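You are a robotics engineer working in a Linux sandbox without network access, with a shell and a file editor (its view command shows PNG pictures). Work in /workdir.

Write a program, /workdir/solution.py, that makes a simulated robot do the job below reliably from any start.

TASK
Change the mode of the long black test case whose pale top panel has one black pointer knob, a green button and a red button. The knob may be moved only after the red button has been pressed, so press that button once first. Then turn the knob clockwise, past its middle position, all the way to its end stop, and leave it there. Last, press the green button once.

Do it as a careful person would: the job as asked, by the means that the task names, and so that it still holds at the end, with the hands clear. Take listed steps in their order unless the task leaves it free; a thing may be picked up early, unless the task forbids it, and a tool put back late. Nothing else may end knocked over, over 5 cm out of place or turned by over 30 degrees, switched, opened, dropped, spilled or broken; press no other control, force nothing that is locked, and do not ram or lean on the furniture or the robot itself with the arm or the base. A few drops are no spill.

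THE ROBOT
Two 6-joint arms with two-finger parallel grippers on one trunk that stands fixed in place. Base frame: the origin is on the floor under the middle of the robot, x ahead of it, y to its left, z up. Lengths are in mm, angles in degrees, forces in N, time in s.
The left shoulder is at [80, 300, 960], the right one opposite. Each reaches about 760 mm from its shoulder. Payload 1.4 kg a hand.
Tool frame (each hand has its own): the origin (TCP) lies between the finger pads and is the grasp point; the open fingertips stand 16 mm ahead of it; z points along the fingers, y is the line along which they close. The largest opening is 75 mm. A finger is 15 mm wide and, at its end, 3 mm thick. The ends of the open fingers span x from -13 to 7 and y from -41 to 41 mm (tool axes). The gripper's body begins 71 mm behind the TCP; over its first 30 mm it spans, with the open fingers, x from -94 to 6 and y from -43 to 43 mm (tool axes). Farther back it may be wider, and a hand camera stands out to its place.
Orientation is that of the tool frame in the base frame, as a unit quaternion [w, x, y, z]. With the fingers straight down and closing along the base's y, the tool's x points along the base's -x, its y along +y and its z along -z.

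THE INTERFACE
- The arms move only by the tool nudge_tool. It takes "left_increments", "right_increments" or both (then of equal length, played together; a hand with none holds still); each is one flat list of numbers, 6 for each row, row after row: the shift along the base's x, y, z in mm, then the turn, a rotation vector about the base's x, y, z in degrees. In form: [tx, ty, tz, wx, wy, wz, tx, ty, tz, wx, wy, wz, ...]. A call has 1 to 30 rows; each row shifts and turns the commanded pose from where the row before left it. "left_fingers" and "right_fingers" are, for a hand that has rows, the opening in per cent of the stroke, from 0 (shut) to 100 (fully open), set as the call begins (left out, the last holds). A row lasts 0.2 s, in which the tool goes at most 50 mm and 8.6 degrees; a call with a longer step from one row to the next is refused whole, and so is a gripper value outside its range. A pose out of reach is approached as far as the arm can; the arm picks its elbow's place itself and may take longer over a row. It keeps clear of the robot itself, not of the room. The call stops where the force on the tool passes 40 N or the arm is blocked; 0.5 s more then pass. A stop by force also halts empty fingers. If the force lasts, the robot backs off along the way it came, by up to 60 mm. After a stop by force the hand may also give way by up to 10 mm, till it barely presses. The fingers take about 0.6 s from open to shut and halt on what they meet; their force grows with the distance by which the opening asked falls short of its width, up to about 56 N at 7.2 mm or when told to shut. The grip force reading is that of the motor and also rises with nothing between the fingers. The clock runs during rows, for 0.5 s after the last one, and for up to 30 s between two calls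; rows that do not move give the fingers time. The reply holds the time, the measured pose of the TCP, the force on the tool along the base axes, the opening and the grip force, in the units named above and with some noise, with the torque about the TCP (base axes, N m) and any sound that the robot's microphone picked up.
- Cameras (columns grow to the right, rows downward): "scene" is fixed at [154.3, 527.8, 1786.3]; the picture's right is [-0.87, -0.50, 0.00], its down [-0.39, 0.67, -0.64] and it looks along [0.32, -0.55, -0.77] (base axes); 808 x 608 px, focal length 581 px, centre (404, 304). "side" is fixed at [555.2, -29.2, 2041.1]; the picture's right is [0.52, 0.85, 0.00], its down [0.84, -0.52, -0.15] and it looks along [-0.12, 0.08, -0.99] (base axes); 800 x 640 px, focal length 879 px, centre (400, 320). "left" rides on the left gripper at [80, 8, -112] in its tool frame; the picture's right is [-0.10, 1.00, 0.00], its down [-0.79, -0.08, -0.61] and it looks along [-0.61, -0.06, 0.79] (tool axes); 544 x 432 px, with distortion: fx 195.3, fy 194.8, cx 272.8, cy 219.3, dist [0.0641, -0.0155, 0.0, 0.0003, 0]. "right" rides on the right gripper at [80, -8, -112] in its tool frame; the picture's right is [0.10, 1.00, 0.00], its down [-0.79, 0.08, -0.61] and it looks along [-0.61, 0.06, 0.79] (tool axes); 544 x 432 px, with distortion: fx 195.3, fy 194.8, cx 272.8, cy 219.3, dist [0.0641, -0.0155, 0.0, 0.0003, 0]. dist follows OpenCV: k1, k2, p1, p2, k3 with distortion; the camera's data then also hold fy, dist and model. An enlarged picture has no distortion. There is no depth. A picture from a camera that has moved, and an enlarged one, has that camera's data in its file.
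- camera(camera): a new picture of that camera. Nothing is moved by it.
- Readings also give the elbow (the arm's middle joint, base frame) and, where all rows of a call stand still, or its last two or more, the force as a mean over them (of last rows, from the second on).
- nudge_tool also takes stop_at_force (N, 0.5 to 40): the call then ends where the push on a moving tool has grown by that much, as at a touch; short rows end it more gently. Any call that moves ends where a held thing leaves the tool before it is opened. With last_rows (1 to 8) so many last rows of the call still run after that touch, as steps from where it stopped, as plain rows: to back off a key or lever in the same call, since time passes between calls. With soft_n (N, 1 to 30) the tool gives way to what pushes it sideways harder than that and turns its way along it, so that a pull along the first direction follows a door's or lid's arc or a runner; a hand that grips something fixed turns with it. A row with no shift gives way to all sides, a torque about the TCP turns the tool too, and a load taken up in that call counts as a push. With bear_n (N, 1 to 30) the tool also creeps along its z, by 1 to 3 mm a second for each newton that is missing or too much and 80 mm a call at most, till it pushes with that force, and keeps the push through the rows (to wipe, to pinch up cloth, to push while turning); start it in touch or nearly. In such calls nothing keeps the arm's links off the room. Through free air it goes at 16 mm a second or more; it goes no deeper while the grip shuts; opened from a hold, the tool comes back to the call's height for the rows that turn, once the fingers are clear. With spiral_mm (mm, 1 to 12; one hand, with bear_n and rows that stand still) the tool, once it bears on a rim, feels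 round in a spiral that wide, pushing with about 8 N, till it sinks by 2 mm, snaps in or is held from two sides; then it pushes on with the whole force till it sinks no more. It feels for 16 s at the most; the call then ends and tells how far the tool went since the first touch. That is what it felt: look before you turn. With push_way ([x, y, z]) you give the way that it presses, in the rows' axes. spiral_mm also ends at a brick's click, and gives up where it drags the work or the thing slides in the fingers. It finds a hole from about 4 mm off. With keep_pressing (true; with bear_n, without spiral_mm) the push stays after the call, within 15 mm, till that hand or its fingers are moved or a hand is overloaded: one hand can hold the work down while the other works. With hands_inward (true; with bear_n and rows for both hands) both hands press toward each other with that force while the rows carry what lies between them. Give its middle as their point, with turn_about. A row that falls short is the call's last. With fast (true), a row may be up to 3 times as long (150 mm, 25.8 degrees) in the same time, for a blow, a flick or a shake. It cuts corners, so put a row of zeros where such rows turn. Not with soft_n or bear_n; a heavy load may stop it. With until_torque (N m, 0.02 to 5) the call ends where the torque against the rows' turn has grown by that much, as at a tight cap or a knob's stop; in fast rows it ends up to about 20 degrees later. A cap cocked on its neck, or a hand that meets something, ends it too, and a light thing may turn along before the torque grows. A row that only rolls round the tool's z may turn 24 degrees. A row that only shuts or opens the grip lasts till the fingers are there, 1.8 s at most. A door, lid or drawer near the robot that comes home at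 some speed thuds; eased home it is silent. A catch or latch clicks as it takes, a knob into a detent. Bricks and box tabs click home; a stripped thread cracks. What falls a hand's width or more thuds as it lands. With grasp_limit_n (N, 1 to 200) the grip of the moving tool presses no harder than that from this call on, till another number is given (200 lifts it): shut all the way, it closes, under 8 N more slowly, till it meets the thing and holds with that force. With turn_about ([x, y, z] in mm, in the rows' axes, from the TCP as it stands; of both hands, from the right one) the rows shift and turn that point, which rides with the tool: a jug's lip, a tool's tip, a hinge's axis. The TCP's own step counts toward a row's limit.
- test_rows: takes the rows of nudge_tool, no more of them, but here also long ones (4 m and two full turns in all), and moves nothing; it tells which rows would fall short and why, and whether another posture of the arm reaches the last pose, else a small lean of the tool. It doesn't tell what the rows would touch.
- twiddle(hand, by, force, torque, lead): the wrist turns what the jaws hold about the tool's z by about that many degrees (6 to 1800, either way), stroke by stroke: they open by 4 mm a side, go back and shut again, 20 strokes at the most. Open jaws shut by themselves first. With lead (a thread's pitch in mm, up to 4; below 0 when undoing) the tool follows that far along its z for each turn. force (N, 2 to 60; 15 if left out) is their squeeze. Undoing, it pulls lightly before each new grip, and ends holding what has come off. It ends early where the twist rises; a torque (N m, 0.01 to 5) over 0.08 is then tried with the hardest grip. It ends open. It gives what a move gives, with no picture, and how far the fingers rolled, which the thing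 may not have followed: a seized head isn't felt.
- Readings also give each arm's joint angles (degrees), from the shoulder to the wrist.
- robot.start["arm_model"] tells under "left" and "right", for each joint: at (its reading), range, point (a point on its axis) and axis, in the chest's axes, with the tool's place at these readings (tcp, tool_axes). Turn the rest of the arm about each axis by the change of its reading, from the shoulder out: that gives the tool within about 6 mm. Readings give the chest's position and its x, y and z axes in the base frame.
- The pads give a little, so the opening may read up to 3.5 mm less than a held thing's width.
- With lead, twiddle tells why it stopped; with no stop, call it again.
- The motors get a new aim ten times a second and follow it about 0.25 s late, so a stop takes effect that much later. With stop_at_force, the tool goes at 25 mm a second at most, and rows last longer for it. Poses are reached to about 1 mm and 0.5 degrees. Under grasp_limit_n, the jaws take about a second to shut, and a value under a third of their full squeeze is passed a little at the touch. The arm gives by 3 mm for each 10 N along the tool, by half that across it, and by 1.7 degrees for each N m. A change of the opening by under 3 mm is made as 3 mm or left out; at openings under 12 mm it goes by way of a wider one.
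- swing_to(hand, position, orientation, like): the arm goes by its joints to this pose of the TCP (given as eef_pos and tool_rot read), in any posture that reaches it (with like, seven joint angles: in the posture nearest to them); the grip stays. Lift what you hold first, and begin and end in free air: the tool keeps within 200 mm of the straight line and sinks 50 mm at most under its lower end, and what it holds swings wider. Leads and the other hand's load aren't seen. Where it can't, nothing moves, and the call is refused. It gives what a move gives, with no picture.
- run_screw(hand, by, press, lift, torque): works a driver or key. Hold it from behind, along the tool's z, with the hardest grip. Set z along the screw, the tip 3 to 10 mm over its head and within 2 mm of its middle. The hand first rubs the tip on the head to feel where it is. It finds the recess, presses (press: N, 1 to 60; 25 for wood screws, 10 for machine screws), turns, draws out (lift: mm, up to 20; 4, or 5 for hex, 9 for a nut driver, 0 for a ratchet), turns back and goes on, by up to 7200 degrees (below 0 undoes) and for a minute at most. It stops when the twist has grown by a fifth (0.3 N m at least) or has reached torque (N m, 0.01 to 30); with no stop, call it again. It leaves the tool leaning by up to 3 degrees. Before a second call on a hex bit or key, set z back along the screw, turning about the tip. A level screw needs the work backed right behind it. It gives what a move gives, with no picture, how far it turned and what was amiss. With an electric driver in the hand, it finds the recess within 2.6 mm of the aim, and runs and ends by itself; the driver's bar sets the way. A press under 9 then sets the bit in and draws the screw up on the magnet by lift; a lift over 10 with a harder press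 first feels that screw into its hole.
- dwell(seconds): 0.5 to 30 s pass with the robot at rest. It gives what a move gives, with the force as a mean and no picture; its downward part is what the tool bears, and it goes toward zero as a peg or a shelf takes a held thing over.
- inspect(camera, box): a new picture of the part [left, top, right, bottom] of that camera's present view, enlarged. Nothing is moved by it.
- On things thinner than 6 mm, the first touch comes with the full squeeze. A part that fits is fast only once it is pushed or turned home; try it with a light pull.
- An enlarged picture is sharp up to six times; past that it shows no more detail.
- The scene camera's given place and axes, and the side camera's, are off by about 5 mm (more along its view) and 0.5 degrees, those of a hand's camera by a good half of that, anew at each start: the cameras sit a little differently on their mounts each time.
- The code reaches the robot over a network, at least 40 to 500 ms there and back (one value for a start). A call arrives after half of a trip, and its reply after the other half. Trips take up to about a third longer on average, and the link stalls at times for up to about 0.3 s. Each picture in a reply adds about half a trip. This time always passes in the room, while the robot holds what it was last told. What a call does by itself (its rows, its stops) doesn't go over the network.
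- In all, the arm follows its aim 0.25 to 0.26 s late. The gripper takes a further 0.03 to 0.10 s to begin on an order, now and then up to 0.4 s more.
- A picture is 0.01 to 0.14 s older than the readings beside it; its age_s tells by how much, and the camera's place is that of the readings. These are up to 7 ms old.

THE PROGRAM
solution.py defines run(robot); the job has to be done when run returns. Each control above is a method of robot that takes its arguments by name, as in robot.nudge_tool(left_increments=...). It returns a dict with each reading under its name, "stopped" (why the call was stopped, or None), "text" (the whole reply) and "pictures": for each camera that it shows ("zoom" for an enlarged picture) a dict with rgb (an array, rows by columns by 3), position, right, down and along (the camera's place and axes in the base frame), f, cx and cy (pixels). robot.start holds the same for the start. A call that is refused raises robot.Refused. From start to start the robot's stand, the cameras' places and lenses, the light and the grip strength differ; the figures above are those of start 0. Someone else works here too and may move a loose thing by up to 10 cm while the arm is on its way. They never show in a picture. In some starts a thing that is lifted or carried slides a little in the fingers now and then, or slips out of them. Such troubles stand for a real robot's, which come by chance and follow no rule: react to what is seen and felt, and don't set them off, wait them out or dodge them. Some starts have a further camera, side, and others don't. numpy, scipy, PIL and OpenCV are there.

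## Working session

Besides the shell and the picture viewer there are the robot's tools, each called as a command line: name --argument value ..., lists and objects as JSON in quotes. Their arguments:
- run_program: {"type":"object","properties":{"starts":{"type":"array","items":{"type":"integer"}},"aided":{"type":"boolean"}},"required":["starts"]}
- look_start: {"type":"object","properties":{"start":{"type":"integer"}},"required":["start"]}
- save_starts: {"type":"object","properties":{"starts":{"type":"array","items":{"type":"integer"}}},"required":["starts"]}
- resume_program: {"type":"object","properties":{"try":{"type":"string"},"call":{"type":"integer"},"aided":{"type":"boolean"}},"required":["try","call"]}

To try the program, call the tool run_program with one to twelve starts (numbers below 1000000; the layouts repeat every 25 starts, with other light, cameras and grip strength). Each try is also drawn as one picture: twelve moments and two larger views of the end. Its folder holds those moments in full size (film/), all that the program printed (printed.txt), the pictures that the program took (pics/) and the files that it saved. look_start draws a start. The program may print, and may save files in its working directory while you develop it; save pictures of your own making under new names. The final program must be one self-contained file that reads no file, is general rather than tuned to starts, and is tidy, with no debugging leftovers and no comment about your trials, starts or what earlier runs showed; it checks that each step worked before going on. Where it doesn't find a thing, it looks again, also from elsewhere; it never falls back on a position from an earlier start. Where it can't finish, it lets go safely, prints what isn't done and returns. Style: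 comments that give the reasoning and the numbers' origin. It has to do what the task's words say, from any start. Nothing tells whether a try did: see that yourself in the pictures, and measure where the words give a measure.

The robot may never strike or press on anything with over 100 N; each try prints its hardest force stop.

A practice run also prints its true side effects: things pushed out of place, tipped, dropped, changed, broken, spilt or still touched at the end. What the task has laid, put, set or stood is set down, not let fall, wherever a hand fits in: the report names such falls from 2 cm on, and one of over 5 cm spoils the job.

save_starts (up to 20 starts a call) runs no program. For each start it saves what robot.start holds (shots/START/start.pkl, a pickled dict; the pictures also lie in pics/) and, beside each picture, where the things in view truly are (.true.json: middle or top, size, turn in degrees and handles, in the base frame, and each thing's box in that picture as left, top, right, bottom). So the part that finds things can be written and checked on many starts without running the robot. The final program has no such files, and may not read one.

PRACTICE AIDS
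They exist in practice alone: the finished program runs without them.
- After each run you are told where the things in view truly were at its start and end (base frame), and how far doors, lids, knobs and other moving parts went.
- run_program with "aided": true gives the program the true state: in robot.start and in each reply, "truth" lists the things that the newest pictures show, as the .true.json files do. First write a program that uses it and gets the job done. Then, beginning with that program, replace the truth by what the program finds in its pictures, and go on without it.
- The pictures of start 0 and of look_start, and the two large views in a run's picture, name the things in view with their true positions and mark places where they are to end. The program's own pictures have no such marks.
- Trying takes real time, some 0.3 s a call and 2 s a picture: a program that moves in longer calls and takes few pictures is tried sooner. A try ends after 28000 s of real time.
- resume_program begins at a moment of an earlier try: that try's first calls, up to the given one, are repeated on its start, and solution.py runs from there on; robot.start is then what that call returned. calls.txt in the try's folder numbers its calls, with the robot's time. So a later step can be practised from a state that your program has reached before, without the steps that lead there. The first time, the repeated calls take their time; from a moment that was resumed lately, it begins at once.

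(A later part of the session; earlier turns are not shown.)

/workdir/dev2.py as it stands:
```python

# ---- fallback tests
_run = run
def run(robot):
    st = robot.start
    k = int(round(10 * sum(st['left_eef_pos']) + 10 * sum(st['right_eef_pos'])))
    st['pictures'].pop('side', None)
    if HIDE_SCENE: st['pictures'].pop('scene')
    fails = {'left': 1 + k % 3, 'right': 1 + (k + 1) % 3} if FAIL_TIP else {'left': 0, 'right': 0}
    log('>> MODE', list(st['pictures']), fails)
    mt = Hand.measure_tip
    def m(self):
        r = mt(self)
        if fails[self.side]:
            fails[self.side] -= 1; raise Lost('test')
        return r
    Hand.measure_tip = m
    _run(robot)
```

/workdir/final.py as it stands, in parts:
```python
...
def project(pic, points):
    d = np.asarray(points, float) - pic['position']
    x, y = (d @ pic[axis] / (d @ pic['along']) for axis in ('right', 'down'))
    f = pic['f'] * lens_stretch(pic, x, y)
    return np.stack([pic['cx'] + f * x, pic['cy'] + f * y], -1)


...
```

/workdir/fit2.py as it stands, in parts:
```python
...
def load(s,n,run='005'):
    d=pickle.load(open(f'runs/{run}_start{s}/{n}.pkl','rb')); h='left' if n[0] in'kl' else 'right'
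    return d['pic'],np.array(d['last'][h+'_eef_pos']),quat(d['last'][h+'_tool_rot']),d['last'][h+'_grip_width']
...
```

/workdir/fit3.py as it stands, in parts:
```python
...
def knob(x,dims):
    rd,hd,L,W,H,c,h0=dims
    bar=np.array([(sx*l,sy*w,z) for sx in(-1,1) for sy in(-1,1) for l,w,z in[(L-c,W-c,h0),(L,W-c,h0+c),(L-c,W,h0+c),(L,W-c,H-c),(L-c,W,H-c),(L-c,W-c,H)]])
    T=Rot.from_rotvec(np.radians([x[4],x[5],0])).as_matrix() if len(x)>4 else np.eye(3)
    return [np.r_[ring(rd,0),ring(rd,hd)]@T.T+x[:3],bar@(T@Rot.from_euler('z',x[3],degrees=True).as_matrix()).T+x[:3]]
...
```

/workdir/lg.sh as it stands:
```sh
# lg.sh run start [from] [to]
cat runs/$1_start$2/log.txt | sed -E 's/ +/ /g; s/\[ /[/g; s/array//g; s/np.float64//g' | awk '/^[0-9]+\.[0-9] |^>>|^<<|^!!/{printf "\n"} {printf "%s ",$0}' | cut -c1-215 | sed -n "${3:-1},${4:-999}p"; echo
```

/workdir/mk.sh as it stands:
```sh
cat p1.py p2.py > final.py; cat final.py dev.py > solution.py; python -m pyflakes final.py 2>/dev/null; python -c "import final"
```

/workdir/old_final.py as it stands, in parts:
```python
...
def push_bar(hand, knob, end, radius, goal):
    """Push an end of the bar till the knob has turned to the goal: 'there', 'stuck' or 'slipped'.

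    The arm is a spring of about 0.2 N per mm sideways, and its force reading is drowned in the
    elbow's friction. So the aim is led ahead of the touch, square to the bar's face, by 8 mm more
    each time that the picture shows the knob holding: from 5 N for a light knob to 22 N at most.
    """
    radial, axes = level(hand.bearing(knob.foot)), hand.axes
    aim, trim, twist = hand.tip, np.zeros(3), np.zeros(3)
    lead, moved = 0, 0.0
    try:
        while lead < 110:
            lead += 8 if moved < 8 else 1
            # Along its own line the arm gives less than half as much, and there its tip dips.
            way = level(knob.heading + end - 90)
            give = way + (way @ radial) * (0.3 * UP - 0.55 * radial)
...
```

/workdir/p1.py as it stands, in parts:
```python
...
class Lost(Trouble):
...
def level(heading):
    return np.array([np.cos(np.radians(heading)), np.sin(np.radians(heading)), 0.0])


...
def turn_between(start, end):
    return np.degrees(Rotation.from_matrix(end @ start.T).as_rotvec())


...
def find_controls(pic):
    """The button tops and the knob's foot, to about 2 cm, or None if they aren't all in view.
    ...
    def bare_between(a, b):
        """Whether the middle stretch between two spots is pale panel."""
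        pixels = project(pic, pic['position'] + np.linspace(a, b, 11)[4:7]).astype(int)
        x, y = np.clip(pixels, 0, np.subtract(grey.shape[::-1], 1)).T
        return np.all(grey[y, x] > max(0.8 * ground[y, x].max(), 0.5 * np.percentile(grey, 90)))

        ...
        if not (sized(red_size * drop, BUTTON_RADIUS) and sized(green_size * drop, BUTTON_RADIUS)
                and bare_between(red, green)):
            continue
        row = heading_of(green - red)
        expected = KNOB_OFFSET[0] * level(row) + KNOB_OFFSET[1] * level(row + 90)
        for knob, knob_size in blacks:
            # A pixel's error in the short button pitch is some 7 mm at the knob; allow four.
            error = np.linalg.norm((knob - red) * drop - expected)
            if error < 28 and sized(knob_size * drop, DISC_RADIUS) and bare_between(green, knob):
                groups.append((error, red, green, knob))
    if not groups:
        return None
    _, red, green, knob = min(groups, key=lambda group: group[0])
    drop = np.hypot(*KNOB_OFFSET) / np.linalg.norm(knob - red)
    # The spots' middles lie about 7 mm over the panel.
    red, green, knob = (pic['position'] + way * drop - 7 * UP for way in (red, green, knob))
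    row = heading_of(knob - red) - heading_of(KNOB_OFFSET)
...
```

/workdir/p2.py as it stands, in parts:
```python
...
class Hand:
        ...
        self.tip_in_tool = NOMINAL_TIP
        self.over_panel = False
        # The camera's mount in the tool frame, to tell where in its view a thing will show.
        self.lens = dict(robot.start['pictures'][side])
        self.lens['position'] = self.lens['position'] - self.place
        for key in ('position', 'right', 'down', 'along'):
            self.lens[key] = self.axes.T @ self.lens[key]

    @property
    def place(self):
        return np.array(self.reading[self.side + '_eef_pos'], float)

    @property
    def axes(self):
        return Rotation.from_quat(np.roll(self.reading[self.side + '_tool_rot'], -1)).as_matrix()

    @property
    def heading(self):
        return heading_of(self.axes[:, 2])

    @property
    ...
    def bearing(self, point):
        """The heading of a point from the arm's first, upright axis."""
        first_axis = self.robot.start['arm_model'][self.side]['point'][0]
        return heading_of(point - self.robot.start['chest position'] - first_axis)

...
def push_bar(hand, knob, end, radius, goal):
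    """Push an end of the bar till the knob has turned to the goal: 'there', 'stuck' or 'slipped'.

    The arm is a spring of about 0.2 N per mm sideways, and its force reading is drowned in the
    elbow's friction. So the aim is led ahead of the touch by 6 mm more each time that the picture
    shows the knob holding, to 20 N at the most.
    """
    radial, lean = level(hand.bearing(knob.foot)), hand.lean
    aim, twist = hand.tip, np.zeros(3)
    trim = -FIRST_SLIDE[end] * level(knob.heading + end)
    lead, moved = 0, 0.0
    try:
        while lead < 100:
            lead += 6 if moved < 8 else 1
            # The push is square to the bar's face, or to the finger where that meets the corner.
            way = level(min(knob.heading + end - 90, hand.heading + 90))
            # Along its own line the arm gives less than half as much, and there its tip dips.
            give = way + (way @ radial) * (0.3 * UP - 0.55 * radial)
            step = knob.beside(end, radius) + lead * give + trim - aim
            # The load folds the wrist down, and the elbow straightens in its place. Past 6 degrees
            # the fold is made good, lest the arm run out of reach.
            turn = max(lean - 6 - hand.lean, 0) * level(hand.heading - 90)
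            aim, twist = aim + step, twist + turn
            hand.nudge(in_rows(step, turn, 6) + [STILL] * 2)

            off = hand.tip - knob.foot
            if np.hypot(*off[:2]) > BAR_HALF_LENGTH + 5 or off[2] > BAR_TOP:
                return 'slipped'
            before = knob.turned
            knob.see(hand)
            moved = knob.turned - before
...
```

```bash
cd /workdir && python - <<'E'
s=open('p2.py').read()
old=s[s.index("            # The load folds the wrist down"):s.index("            aim, twist = aim + step")]
new='''            # The load bends the wrist, which costs reach at the pointer and leverage at the tail.
            # Some bend keeps the joints loaded one way; what goes beyond 7 degrees is made good.
            bend = turn_between(hand.axes, axes)
            turn = bend * (1 - 7 / max(np.linalg.norm(bend), 7))
'''
s=s.replace(old,new)
s=s.replace("radial, lean = level(hand.bearing(knob.foot)), hand.lean","radial, axes = level(hand.bearing(knob.foot)), hand.axes")
s=s.replace('''    @property
    def lean(self):
        return np.degrees(np.arccos(-self.axes[2, 2]))

''','')
s=s.replace("while lead < 100:","while lead < 120:").replace("to 20 N at the most","to about 25 N at the most")
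open('p2.py','w').write(s)
E
sh mk.sh; cat > terr.py <<'E'
import glob,json,numpy as np,re
from PIL import Image
src=open('p1.py').read().replace("if error < 28 and","if error<80: DBG.append((round(error),round(knob_size*drop,1),bare_between(green,knob)))\n            if error < 28 and")
DBG=[]; exec(src)
for f in sorted(glob.glob('runs/018_start4[35]/pics/*_[lr]*t.png')):
    if '000_' in f: continue
    j=json.load(open(f[:-4]+'.json')); pic={k:(np.array(v) if isinstance(v,list) else v) for k,v in j.items()}; pic['rgb']=np.array(Image.open(f).convert('RGB'))
    DBG.clear()
    try: r=find_controls(pic)
    except KeyError as e: print(j); break
    print(f[5:],r is not None,DBG)
E
python terr.py; (echo "HIDE_SCENE=False; FAIL_TIP=False"; cat dev2.py) >> solution.py
```

```text
018_start43/pics/022_right.png True [(1, np.float64(13.6), np.True_)]
018_start43/pics/046_left.png True [(3, np.float64(19.7), np.True_), (18, np.float64(16.3), np.False_)]
018_start43/pics/094_left.png True [(1, np.float64(19.3), np.True_), (55, np.float64(24.4), np.False_)]
018_start43/pics/134_right.png False []
018_start43/pics/136_right.png True [(5, np.float64(16.1), np.True_)]
018_start45/pics/020_right.png True [(4, np.float64(12.4), np.True_)]
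018_start45/pics/042_left.png True [(7, np.float64(25.5), np.True_), (5, np.float64(13.9), np.False_)]
018_start45/pics/094_left.png False [(11, np.float64(13.4), np.False_)]
018_start45/pics/096_left.png False [(9, np.float64(30.6), np.True_)]
018_start45/pics/098_left.png False []
018_start45/pics/102_left.png False [(11, np.float64(25.5), np.True_), (7, np.float64(13.8), np.False_)]
018_start45/pics/104_left.png False [(7, np.float64(30.2), np.True_), (10, np.float64(16.4), np.False_)]
018_start45/pics/107_left.png False []
018_start45/pics/111_left.png True [(9, np.float64(25.1), np.True_), (7, np.float64(15.0), np.False_)]
018_start45/pics/139_left.png True [(8, np.float64(24.6), np.True_), (7, np.float64(14.6), np.False_)]
018_start45/pics/184_right.png True [(1, np.float64(14.0), np.True_)]
```

run_program --starts '[44,45,23,0,46,47]' --aided true

```text
start 44: the program ran to its end; ended at 183 s after 143 calls; force stops 0; side effects: none; picture: runs/019_start44/film.png
truly, at the start (base frame, mm): loop injection set stop button middle [530.0, -80.0, 1097.0], slid to -0.0 (shut 0.0, open 3.0); loop injection set mode dial middle [540.0, 120.0, 1101.0], turned to 0.0 degrees (shut 0.0, open 100.0); loop injection set start button middle [530.0, -20.0, 1097.0], slid to -0.0 (shut 0.0, open 3.0); data card stand middle [350.0, -350.0, 944.0], turned -90.0 degrees; mica test capacitor middle [380.0, -650.0, 901.0], turned -90.0 degrees; flight case lid middle [600.0, -600.0, 1110.0], turned -180.0 degrees
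truly, at the end (base frame, mm): loop injection set stop button middle [530.0, -80.0, 1097.0], slid to -0.0 (shut 0.0, open 3.0); loop injection set mode dial middle [540.0, 120.0, 1101.0], turned to 99.9 degrees (shut 0.0, open 100.0); loop injection set start button middle [530.0, -20.0, 1097.0], slid to -0.0 (shut 0.0, open 3.0); data card stand middle [350.0, -350.0, 944.0], turned -90.0 degrees
truly, parts that move: loop injection set stop button slides from 0 (shut) to 3 (open) mm: -0 at the start, -0 to 3 on the way, -0 at the end; loop injection set mode dial turns from 0 (shut) to 100 (open) degrees: 0 at the start, 0 to 100 on the way, 99.9 at the end; loop injection set start button slides from 0 (shut) to 3 (open) mm: -0 at the start, -0 to 3 on the way, -0 at the end; loop injection set power switch turns from 0 (shut) to 50 (open) degrees: -0 at the start, -0 to -0 on the way, -0 at the end

start 45: the program ran to its end; ended at 145 s after 145 calls; force stops 0; side effects: none; picture: runs/019_start45/film.png
truly, at the start (base frame, mm): loop injection set stop button middle [530.0, -80.0, 1097.0], slid to -0.0 (shut 0.0, open 3.0); loop injection set mode dial middle [540.0, 120.0, 1101.0], turned to 0.0 degrees (shut 0.0, open 100.0); loop injection set start button middle [530.0, -20.0, 1097.0], slid to -0.0 (shut 0.0, open 3.0); data card stand middle [350.0, -350.0, 944.0], turned -90.0 degrees; mica test capacitor middle [380.0, -650.0, 901.0], turned -90.0 degrees; mica test capacitor middle [450.0, -650.0, 901.0], turned -90.0 degrees; flight case lid middle [600.0, -600.0, 1110.0], turned -180.0 degrees
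truly, at the end (base frame, mm): loop injection set stop button middle [530.0, -80.0, 1097.0], slid to -0.0 (shut 0.0, open 3.0); loop injection set mode dial middle [540.0, 120.0, 1101.0], turned to 100.0 degrees (shut 0.0, open 100.0); loop injection set start button middle [530.0, -20.0, 1097.0], slid to -0.0 (shut 0.0, open 3.0); data card stand middle [350.0, -350.0, 944.0], turned -90.0 degrees
truly, parts that move: loop injection set stop button slides from 0 (shut) to 3 (open) mm: -0 at the start, -0 to 3 on the way, -0 at the end; loop injection set mode dial turns from 0 (shut) to 100 (open) degrees: 0 at the start, 0 to 100 on the way, 100 at the end; loop injection set start button slides from 0 (shut) to 3 (open) mm: -0 at the start, -0 to 3 on the way, -0 at the end; loop injection set power switch turns from 0 (shut) to 50 (open) degrees: -0 at the start, -0 to -0 on the way, -0 at the end

start 23: the program ran to its end; ended at 138 s after 127 calls; force stops 0; side effects: none; picture: runs/019_start23/film.png
truly, at the start (base frame, mm): loop injection set stop button middle [530.0, -80.0, 1097.0], slid to -0.0 (shut 0.0, open 3.0); loop injection set mode dial middle [540.0, 120.0, 1101.0], turned to 0.0 degrees (shut 0.0, open 100.0); loop injection set start button middle [530.0, -20.0, 1097.0], slid to -0.0 (shut 0.0, open 3.0); data card stand middle [350.0, -350.0, 944.0], turned -90.0 degrees; mica test capacitor middle [380.0, -650.0, 901.0], turned -90.0 degrees; mica test capacitor middle [450.0, -650.0, 901.0], turned -90.0 degrees; flight case lid middle [600.0, -600.0, 1110.0], turned -180.0 degrees
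truly, at the end (base frame, mm): loop injection set stop button middle [530.0, -80.0, 1097.0], slid to -0.0 (shut 0.0, open 3.0); loop injection set mode dial middle [540.0, 120.0, 1101.0], turned to 100.0 degrees (shut 0.0, open 100.0); loop injection set start button middle [530.0, -20.0, 1097.0], slid to -0.0 (shut 0.0, open 3.0); data card stand middle [350.0, -350.0, 944.0], turned -90.0 degrees; loop injection set power switch middle [715.0, -360.0, 1104.0], turned to -0.0 degrees (shut 0.0, open 50.0); loop injection set middle [620.0, -80.0, 1007.0], turned -90.0 degrees
truly, parts that move: loop injection set stop button slides from 0 (shut) to 3 (open) mm: -0 at the start, -0 to 3 on the way, -0 at the end; loop injection set mode dial turns from 0 (shut) to 100 (open) degrees: 0 at the start, 0 to 100 on the way, 100 at the end; loop injection set start button slides from 0 (shut) to 3 (open) mm: -0 at the start, -0 to 3 on the way, -0 at the end; loop injection set power switch turns from 0 (shut) to 50 (open) degrees: -0 at the start, -0 to -0 on the way, -0 at the end

start 0: the program ran to its end; ended at 126 s after 123 calls; force stops 0; side effects: none; picture: runs/019_start0/film.png
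truly, at the start (base frame, mm): loop injection set stop button middle [580.0, -80.0, 1097.0], slid to -0.0 (shut 0.0, open 3.0); loop injection set mode dial middle [590.0, 120.0, 1101.0], turned to 0.0 degrees (shut 0.0, open 100.0); loop injection set start button middle [580.0, -20.0, 1097.0], slid to -0.0 (shut 0.0, open 3.0); data card stand middle [400.0, -350.0, 944.0], turned -90.0 degrees; mica test capacitor middle [430.0, -650.0, 901.0], turned -90.0 degrees; mica test capacitor middle [500.0, -650.0, 901.0], turned -90.0 degrees; far console wide bay left door middle [369.0, 279.0, 470.0], turned to 0.0 degrees (shut 0.0, open 105.0)
truly, at the end (base frame, mm): loop injection set stop button middle [580.0, -80.0, 1097.0], slid to -0.0 (shut 0.0, open 3.0); loop injection set mode dial middle [590.0, 120.0, 1101.0], turned to 100.0 degrees (shut 0.0, open 100.0); loop injection set start button middle [580.0, -20.0, 1097.0], slid to -0.0 (shut 0.0, open 3.0); data card stand middle [400.0, -350.0, 944.0], turned -90.0 degrees
truly, parts that move: loop injection set stop button slides from 0 (shut) to 3 (open) mm: -0 at the start, -0 to 3 on the way, -0 at the end; loop injection set mode dial turns from 0 (shut) to 100 (open) degrees: 0 at the start, 0 to 100 on the way, 100 at the end; loop injection set start button slides from 0 (shut) to 3 (open) mm: -0 at the start, -0 to 3 on the way, -0 at the end; far console wide bay left door turns from 0 (shut) to 105 (open) degrees: 0 at the start, 0 to 0 on the way, 0 at the end; loop injection set power switch turns from 0 (shut) to 50 (open) degrees: -0 at the start, -0 to -0 on the way, -0 at the end

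start 46: the program ran to its end; ended at 155 s after 121 calls; force stops 0; side effects: none; picture: runs/019_start46/film.png
truly, at the start (base frame, mm): loop injection set stop button middle [530.0, -80.0, 1097.0], slid to -0.0 (shut 0.0, open 3.0); loop injection set mode dial middle [540.0, 120.0, 1101.0], turned to 0.0 degrees (shut 0.0, open 100.0); loop injection set start button middle [530.0, -20.0, 1097.0], slid to -0.0 (shut 0.0, open 3.0); data card stand middle [350.0, -350.0, 944.0], turned -90.0 degrees; mica test capacitor middle [380.0, -650.0, 901.0], turned -90.0 degrees; mica test capacitor middle [450.0, -650.0, 901.0], turned -90.0 degrees; flight case lid middle [600.0, -600.0, 1110.0], turned -180.0 degrees
truly, at the end (base frame, mm): loop injection set stop button middle [530.0, -80.0, 1097.0], slid to -0.0 (shut 0.0, open 3.0); loop injection set mode dial middle [540.0, 120.0, 1101.0], turned to 100.0 degrees (shut 0.0, open 100.0); loop injection set start button middle [530.0, -20.0, 1097.0], slid to -0.0 (shut 0.0, open 3.0); data card stand middle [350.0, -350.0, 944.0], turned -90.0 degrees
truly, parts that move: loop injection set stop button slides from 0 (shut) to 3 (open) mm: -0 at the start, -0 to 3 on the way, -0 at the end; loop injection set mode dial turns from 0 (shut) to 100 (open) degrees: 0 at the start, 0 to 100 on the way, 100 at the end; loop injection set start button slides from 0 (shut) to 3 (open) mm: -0 at the start, -0 to 3 on the way, -0 at the end; loop injection set power switch turns from 0 (shut) to 50 (open) degrees: -0 at the start, -0 to -0 on the way, -0 at the end

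start 47: the program ran to its end; ended at 135 s after 121 calls; force stops 0; side effects: none; picture: runs/019_start47/film.png
truly, at the start (base frame, mm): loop injection set stop button middle [530.0, -80.0, 1097.0], slid to -0.0 (shut 0.0, open 3.0); loop injection set mode dial middle [540.0, 120.0, 1101.0], turned to 0.0 degrees (shut 0.0, open 100.0); loop injection set start button middle [530.0, -20.0, 1097.0], slid to -0.0 (shut 0.0, open 3.0); data card stand middle [350.0, -350.0, 944.0], turned -90.0 degrees; mica test capacitor middle [380.0, -650.0, 901.0], turned -90.0 degrees; mica test capacitor middle [450.0, -650.0, 901.0], turned -90.0 degrees; flight case lid middle [600.0, -600.0, 1110.0], turned -180.0 degrees
truly, at the end (base frame, mm): loop injection set stop button middle [530.0, -80.0, 1097.0], slid to -0.0 (shut 0.0, open 3.0); loop injection set mode dial middle [540.0, 120.0, 1101.0], turned to 100.0 degrees (shut 0.0, open 100.0); loop injection set start button middle [530.0, -20.0, 1097.0], slid to -0.0 (shut 0.0, open 3.0); data card stand middle [350.0, -350.0, 944.0], turned -90.0 degrees
truly, parts that move: loop injection set stop button slides from 0 (shut) to 3 (open) mm: -0 at the start, -0 to 3 on the way, -0 at the end; loop injection set mode dial turns from 0 (shut) to 100 (open) degrees: 0 at the start, 0 to 100 on the way, 100 at the end; loop injection set start button slides from 0 (shut) to 3 (open) mm: -0 at the start, -0 to 3 on the way, -0 at the end; loop injection set power switch turns from 0 (shut) to 50 (open) degrees: -0 at the start, -0 to -0 on the way, -0 at the end
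```

```bash
cd /workdir && sh lg2.sh 019 | cut -c1-400; for d in runs/019_start*; do ls $d/pics | grep -E "(right|left|scene).png" | tr '\n' ' '; echo; done
```

```text
== runs/019_start0
 press red lean 54 [8.8 2.5 17.6] [-1. -0.4 17. ] <click> d [-14.1 -9.4 -75. ] got [ -2.2 -1.5 -19.4] F [2.2, 1.0, 5.4] el 76.8
 push_bar 0 13.0 46.0: -0(12,7,15) -0(12,7,11) -0(12,7,10) -0(11,7,11) 0(11,7,11) 1(11,7,11) 1(11,8,12) 2(11,7,11) 2(12,7,12) 7(11,7,12) fly[ 18.8 -31.6 20.2] <click> -> slipped
 push_bar 180 10.0 96.0: 55(9,8,12) 54(8,9,12) 54(9,9,12) 54(8,9,12) 54(9,9,12) 54(9,10,12) 55(9,10,12) 54(9,10,12) 55(9,10,12) <click> 100(7,7,12) -> there
 press green lean 56 [8.4 2.8 18.4] [-1.2 -0.4 16.7] <click> d [-12.9 -10.8 -74.7] got [ -2.3 -1.8 -19.1] F [3.5, 2.6, 7.4] el 71.2
== runs/019_start23
 press red lean 48 [3.8 6.2 21.8] [-1.8 3.2 14.8] [-0.4 0.4 14.6] <click> d [-14.4 -10.5 -72.6] got [ -1.1 -0.7 -16.9] F [0.3, 1.5, 6.2] el 79.2
 push_bar 0 13.0 46.0: 0(10,6,13) 0(11,6,11) 1(11,6,12) 1(12,6,11) 1(11,6,12) 2(12,6,12) 2(12,6,12) 3(11,7,12) 9(11,7,12) fly[ 16.2 -12.2 6.9] <click> -> slipped
 push_bar 180 10.0 96.0: 52(10,9,11) 52(10,10,11) 52(10,10,10) 52(10,10,10) 52(10,11,11) 52(10,10,11) 53(11,11,11) 53(11,11,11) 53(11,11,10) <click> 100(7,8,11) -> there
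 press green lean 52 [3. 9.6 27. ] [-2.2 4.1 18.9] [0.2 -2.1 13.8] <click> d [-13.9 -9.5 -71.9] got [ -1.5 0.2 -16.9] F [2.5, 2.6, 7.2] el 77.8
== runs/019_start44
 press red lean 48 [2.4 2.4 23.8] [-0.2 0.5 15.1] <click> d [-14.6 -10.7 -73.1] got [ -0.1 -1.9 -18.6] F [1.7, 0.6, 7.7] el 84.4
 push_bar 0 13.0 46.0: -0(13,6,14) 0(12,6,13) 0(11,6,10) 0(12,6,12) 0(12,6,11) 0(12,6,12) 1(12,6,12) 1(12,6,11) 1(12,6,12) 1(12,6,12) 2(12,6,12) 3(12,6,11) 44(6,16,10) fly[ 17.5 -25.8 3.8] -> slipped
 push_bar 180 10.0 96.0: 49(10,9,19) 50(10,9,19) 50(10,10,19) 50(9,10,19) 50(9,10,19) 50(9,10,18) 50(9,11,18) 50(8,11,19) 50(8,11,18) 51(8,11,18) 51(8,11,18) 52(8,11,18) 52(8,11,18) 55(7,11,18) <click> 100(8,7,7) -> there
 press green lean 48 [4.9 4. 21.5] [-0.4 -0.6 15.9] <click> d [-13.5 -10.8 -73.9] got [ 0.1 -1.1 -19.3] F [2.8, 1.8, 8.5] el 75.3
== runs/019_start45
 press red lean 48 [3.9 0.9 18.2] [1.3 -0.6 16.1] <click> d [-16.1 -9.7 -74.1] got [ -3.4 -2.2 -18.7] F [0.4, 0.7, 6.5] el 79.6
 push_bar 0 13.0 46.0: 0(10,7,12) 0(10,6,12) 0(10,6,12) 0(11,7,12) 0(10,7,12) 1(10,7,12) 1(11,7,12) 2(10,7,12) 3(10,7,12) 7(10,7,12) fly[ 26.1 -25.1 17.1] <click> -> slipped
 push_bar 180 10.0 96.0: 52(12,9,13) 52(12,9,13) 52(12,10,12) 52(11,10,12) 52(12,10,12) 52(12,11,12) 52(12,10,12) 52(12,10,13) 52(12,10,12) 52(12,10,12) 52(12,11,13) 52(12,11,13) 52(12,11,12) 52(12,11,12) 52(12,10,12) 52(12,11,12) 52(12,11,12) 52(12,11,13) 52(12,11,12) <click> 99(9,8,13) -> there
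 press green lean 50 [4.7 1.9 18.3] [0.3 -1.7 16. ] <click> d [-14. -10. -74.] got [ -2.4 0.5 -18.2] F [3.0, 0.9, 8.0] el 74.0
== runs/019_start46
 press red lean 48 [5.7 0.4 22.9] [-0.5 0.5 14.7] <click> d [-14.6 -10.4 -72.7] got [ 0.8 -0.1 -17.9] F [-0.6, -0.4, 6.5] el 85.7
 push_bar 0 13.0 46.0: 0(12,7,12) 0(12,7,12) 1(12,7,12) 2(12,7,12) 3(12,8,12) 23(11,8,13) <click> 62(13,7,16) -> there
 push_bar 180 10.0 96.0: 61(8,8,11) 61(8,8,11) 61(8,8,11) 62(8,9,11) <click> 100(6,7,11) -> there
 press green lean 48 [4.9 3.7 27. ] [-0.7 0.8 18.3] [-1.2 0.7 14.2] <click> d [-12.8 -12. -72.2] got [ 2.4 -1.2 -16.9] F [1.6, 1.3, 7.9] el 77.7
== runs/019_start47
 press red lean 48 [5.7 0.4 23.5] [-0. -0.7 14.8] <click> d [-14.7 -9.7 -72.8] got [ -1.4 -0.9 -18. ] F [2.6, 2.5, 9.8] el 80.1
 push_bar 0 13.0 46.0: -0(13,7,13) -0(13,7,12) -0(12,7,12) 0(12,7,12) 0(12,7,12) 1(12,7,12) 2(12,7,12) 2(12,7,12) 15(11,7,12) <click> 57(20,5,20) -> there
 push_bar 180 10.0 96.0: 56(11,8,13) 57(10,8,13) 56(10,8,13) 56(10,9,12) 56(10,9,12) 57(10,9,12) 57(10,10,13) 57(10,10,12) 57(10,10,12) 58(10,10,12) <click> 99(8,7,12) -> there
 press green lean 50 [3.9 1.3 19.3] [0.6 -1. 13.7] <click> d [-14.1 -10.8 -71.8] got [ -3.3 -1.2 -16.6] F [2.8, 2.3, 7.8] el 74.6
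000_left.png 000_right.png 000_scene.png 018_scene.png 037_scene.png 084_scene.png 125_scene.png 
000_left.png 000_right.png 000_scene.png 018_scene.png 039_scene.png 084_scene.png 128_scene.png 
000_left.png 000_right.png 000_scene.png 019_scene.png 039_scene.png 092_scene.png 152_scene.png 
000_left.png 000_right.png 000_scene.png 018_scene.png 037_scene.png 084_scene.png 150_scene.png 
000_left.png 000_right.png 000_scene.png 019_scene.png 021_right.png 042_scene.png 044_left.png 047_left.png 087_scene.png 089_left.png 121_scene.png 123_right.png 
000_left.png 000_right.png 000_scene.png 018_scene.png 037_scene.png 080_scene.png 124_scene.png 
```

```bash
cd /workdir && sh lg.sh 019 45 | awk '/>> reach_bar 180/{c++} c==1' | head -31 | cut -c1-165; sh lg.sh 018 45 | awk '/>> push_bar 180/{c++} c==1' | head -13 | cut -c1-165
```

```text
>> reach_bar 180 10.0 
>> steepest_axes -19.873759055923188 85 
<< steepest_axes lean 48 
79.2 l d [127.7 -56.9 -51.7] got [125.6 -58. -51.5] F [-7.0, 4.3, -8.2] el 53.6   K#29 turned 51.8 true 52.5 u -7.7 n -18.7 z 51.0 [548.2 112.8 1102.6] 
80.4 l d [-1.9 5.1 -19. ] got [0.5 2.9 -28.3] F [4.7, -2.8, 3.2] el 62.2   K#30 turned 51.9 true 52.5 u -5.4 n -13.5 z 22.0 [546. 110.8 1103.2] 
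81.5 l d [-4.6 0.2 -1. ] got [-4.6 0.9 1.5] F [7.7, -4.5, 5.7] el 63.9   K#31 turned 52.0 true 52.5 u -9.6 n -12.2 z 23.1 [545.6 109.9 1103.5] 
82.8 l d [-0.5 -1.5 -11.1] got [0.4 -0.5 -11.9] F [4.1, -2.9, 3.3] el 67.7   K#32 turned 52.6 true 52.5 u -8.0 n -11.0 z 11.1 [544.3 108.3 1103.7] 
83.8 l d [-2.3 -2.5 0.9] got [-1.2 -2.2 1. ] F [3.4, -1.8, 3.1] el 67.7   K#33 turned 52.5 true 52.5 u -8.9 n -12.8 z 12.0 [544.2 107.8 1103.8] 
>> push_bar 180 10.0 96.0 
85.4 l d [1.6 11.7 -0. ] got [-1.5 7.2 1.1] F [2.8, -4.3, 2.6] el 69.3   K#34 turned 52.4 true 52.4 u -11.8 n -8.7 z 12.9 [545.2 110.8 1103.9] 
87.1 l d [3.9 8.3 -0.5] got [0.4 0.5 -0.3] F [1.4, -3.9, 3.7] el 69.9   K#35 turned 52.0 true 52.4 u -11.7 n -9.1 z 13.0 [545.5 111.7 1103.6] 
88.7 l d [3.4 6.1 -0.7] got [0.5 0.1 -0.6] F [0.6, -4.7, 3.7] el 70.0   K#36 turned 52.0 true 52.3 u -11.5 n -9.6 z 12.5 [545.9 112.3 1103.5] 
90.4 l d [3.1 6. -0.2] got [0.4 0.4 -0.2] F [-1.5, -4.9, 4.6] el 70.2   K#37 turned 52.1 true 52.3 u -11.4 n -9.8 z 12.5 [546.2 112.9 1103.3] 
92.0 l d [3.2 5.9 -0.2] got [-0.1 0.2 -0.1] F [-4.8, -5.1, 1.9] el 70.2   K#38 turned 52.1 true 52.2 u -12.0 n -10.1 z 12.5 [546.7 113.4 1103.2] 
93.7 l d [3.6 5.6 -0. ] got [0.3 0.1 -0.3] F [-5.9, -5.6, 1.1] el 70.2   K#39 turned 52.0 true 52.2 u -12.0 n -10.7 z 12.5 [547. 114.1 1103. ] 
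95.3 l d [3.3 5.7 0.1] got [0.2 0.7 -0.1] F [-6.5, -6.0, 1.2] el 70.2   K#40 turned 52.1 true 52.2 u -11.8 n -10.2 z 12.3 [547.1 114.2 1103. ] 
97.0 l d [3.2 5.1 0.5] got [0.1 0.5 -0.1] F [-6.7, -6.4, 2.4] el 70.2   K#41 turned 52.0 true 52.2 u -12.0 n -10.5 z 12.7 [547.3 115. 1102.5] 
98.6 l d [2.9 6.1 -0.5] got [-0. 0.3 -0.3] F [-10.8, -5.4, -3.1] el 70.0   K#42 turned 52.0 true 52.2 u -12.1 n -10.5 z 12.5 [547.4 115.4 1102.4] 
100.3 l d [2.9 5.5 -0. ] got [0.3 0.4 -0.1] F [-9.7, -6.6, -1.1] el 69.8   K#43 turned 52.1 true 52.2 u -12.1 n -10.4 z 12.5 [547.7 115.7 1102.3] 
101.9 l d [3.1 5.4 0.1] got [0.1 0.5 -0.4] F [-13.0, -5.4, -1.4] el 69.8   K#44 turned 52.1 true 52.3 u -12.3 n -10.7 z 12.6 [548. 116.4 1101.9] 
103.5 l d [3. 6. -0.5] got [0.2 0.4 0. ] F [-10.8, -7.9, 1.9] el 69.8   K#45 turned 52.1 true 52.3 u -12.3 n -10.7 z 12.6 [548.2 116.8 1101.8] 
105.1 l d [2.9 5.8 -0.2] got [0.4 0.7 -0.3] F [-15.1, -8.1, 0.6] el 69.8   K#46 turned 51.9 true 52.4 u -12.1 n -10.7 z 12.3 [548.4 117.6 1101.8] 
106.8 l d [2.7 6.2 0.1] got [0.3 0.5 -0.1] F [-13.1, -10.4, 3.0] el 69.9   K#47 turned 52.0 true 52.5 u -12.0 n -10.7 z 12.3 [548.7 118. 1101.8] 
108.4 l d [2.8 5.9 0. ] got [0.1 0.7 0. ] F [-14.0, -10.0, 4.3] el 69.9   K#48 turned 51.9 true 52.5 u -12.3 n -10.4 z 12.3 [549. 118.4 1101.8] 
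110.0 l d [3.1 5.6 0.1] got [0.3 0.5 -0.2] F [-18.9, -10.1, 1.1] el 69.6   K#49 turned 51.9 true 52.6 u -12.2 n -10.6 z 12.3 [549.2 119.1 1101.5] 
111.7 l d [3. 6. -0.2] got [0.3 0.6 -0.2] F [-18.4, -10.8, 2.0] el 69.5   K#50 turned 52.1 true 52.7 u -12.1 n -10.6 z 12.2 [549.4 119.7 1101.5] 
113.3 l d [2.7 6.1 0. ] got [0.3 0.5 0.1] F [-22.3, -11.8, 2.2] el 69.4   K#51 turned 52.2 true 52.9 u -12.1 n -10.8 z 12.6 [549.7 120.4 1101.1] 
115.0 l d [3.1 5.8 -0.2] got [0.3 0.5 -0.2] F [-21.3, -14.0, 5.3] el 69.5   K#52 turned 52.4 true 53.0 u -12.1 n -10.9 z 12.4 [550.1 120.9 1101.1] 
116.6 l d [3. 5.9 -0.1] got [0.8 11.5 -0.6] F [-23.8, -9.6, 3.2] el 69.3 ['heard: click']  K#53 turned 99.0 true 100.0 u -9.4 n -8.2 z 13.4 [550.2 120.4 1099.5] 
119.3 l d [-64.3 -97.6 21.7] got [-9.9 -1.1 25.3] F [-2.0, 1.1, -4.4] el 67.3  
<< push_bar there 
>> push_bar 180 10.0 96.0 
156.6 l d [0.8 12.6 0.3] got [-0.9 6. 0.3] F [3.8, -5.0, 3.6] el 70.9   K#44 turned 50.5 true 49.6 u -10.7 n -10.7 z 12.5 [545.6 110.6 1103.7] 
158.2 l d [3.5 8.6 -0.4] got [0.2 0.4 -0.2] F [1.2, -3.5, 2.3] el 71.2   K#45 turned 50.3 true 49.7 u -10.6 n -11.1 z 12.4 [545.7 111.5 1103.6] 
159.8 l d [2. 6.5 -0.1] got [-0.1 0.5 -0.3] F [1.1, -5.2, 2.9] el 71.7   K#46 turned 50.4 true 49.7 u -11.0 n -11.2 z 12.1 [546. 112. 1103.5] 
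161.5 l d [2.6 6.1 0.3] got [0.3 0.3 0.2] F [-0.7, -5.1, 1.5] el 71.8   K#47 turned 50.5 true 49.8 u -10.9 n -11.5 z 12.5 [546.2 112.6 1103.4] 
163.2 l d [2.3 6.1 0. ] got [0. 0.1 -0.1] F [1.0, -7.8, 3.6] el 72.1   K#48 turned 51.0 true 50.1 u -11.0 n -12.1 z 12.4 [546.5 113.2 1103.3] 
164.8 l d [2.3 6.1 0.3] got [-0.1 0.3 -0.1] F [0.2, -6.5, 2.6] el 72.1   K#49 turned 51.0 true 50.4 u -11.2 n -12.1 z 12.3 [546.7 113.4 1103.3] 
166.4 l d [2.3 5.8 0.4] got [0.1 0.5 -0.1] F [0.5, -8.5, 2.1] el 72.2   K#50 turned 51.9 true 51.1 u -11.1 n -12.3 z 12.5 [546.9 113.9 1103. ] 
168.0 l d [2.4 5.9 0.3] got [-0.1 0.6 -0.4] F [-1.8, -9.2, 1.8] el 72.3   K#51 turned 52.0 true 51.3 u -11.1 n -12.3 z 12.4 [546.9 114.5 1102.8] 
169.7 l d [2.2 5.8 0.4] got [-0.1 0.3 -0.1] F [-2.0, -10.0, 1.8] el 72.3   K#52 turned 52.4 true 51.8 u -11.2 n -12.6 z 12.4 [546.9 115. 1102.7] 
171.3 l d [2.2 5.8 0.7] got [-0.1 0.4 -0.3] F [-3.3, -10.4, 0.5] el 72.4   K#53 turned 52.7 true 52.3 u -11.6 n -13.0 z 12.4 [547.3 115.7 1102.4] 
172.9 l d [2.7 5.9 0.5] got [1.2 12.4 -0.3] F [-6.0, -6.6, -0.6] el 71.9 ['heard: click']  K#54 turned 99.3 true 100.0 u -7.9 n -8.3 z 13.6 [547.4 115.1 1100.9] 
175.4 l d [-32.2 -53.4 17.6] got [-8.7 0. 23.4] F [-2.2, 1.2, -1.7] el 68.8  
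```

```bash
cd /workdir && cat > tk3.py <<'E'
import pickle,sys,numpy as np,cv2
from final import *
ims=[]
for f in sys.argv[1:]:
    p=pickle.load(open(f,'rb')); pic=p['pic']; im=(255*(pic['rgb']/255.)**0.6).astype(np.uint8).copy()
    tip=p['P']+p['R']@p['tip']; c=project(pic,p['guess']).astype(int)
    cv2.circle(im,tuple(project(pic,tip).astype(int).tolist()),1,(255,0,0),-1)
    x,y=np.clip(c-[130,110],0,None); im=cv2.resize(im[y:y+250,x:x+260],(600,577),interpolation=cv2.INTER_CUBIC)
    cv2.putText(im,f[5:],(5,15),0,.5,(255,255,0)); ims.append(im)
while len(ims)%3: ims.append(ims[0]*0)
cv2.imwrite('m1.png',np.vstack([np.hstack(ims[i:i+3]) for i in range(0,len(ims),3)])[...,::-1])
E
python tk3.py runs/019_start45/l034.pkl runs/019_start45/l051.pkl runs/019_start45/l053.pkl runs/018_start45/l044.pkl runs/018_start45/l053.pkl runs/018_start45/l054.pkl
```

```text
(no output)
```

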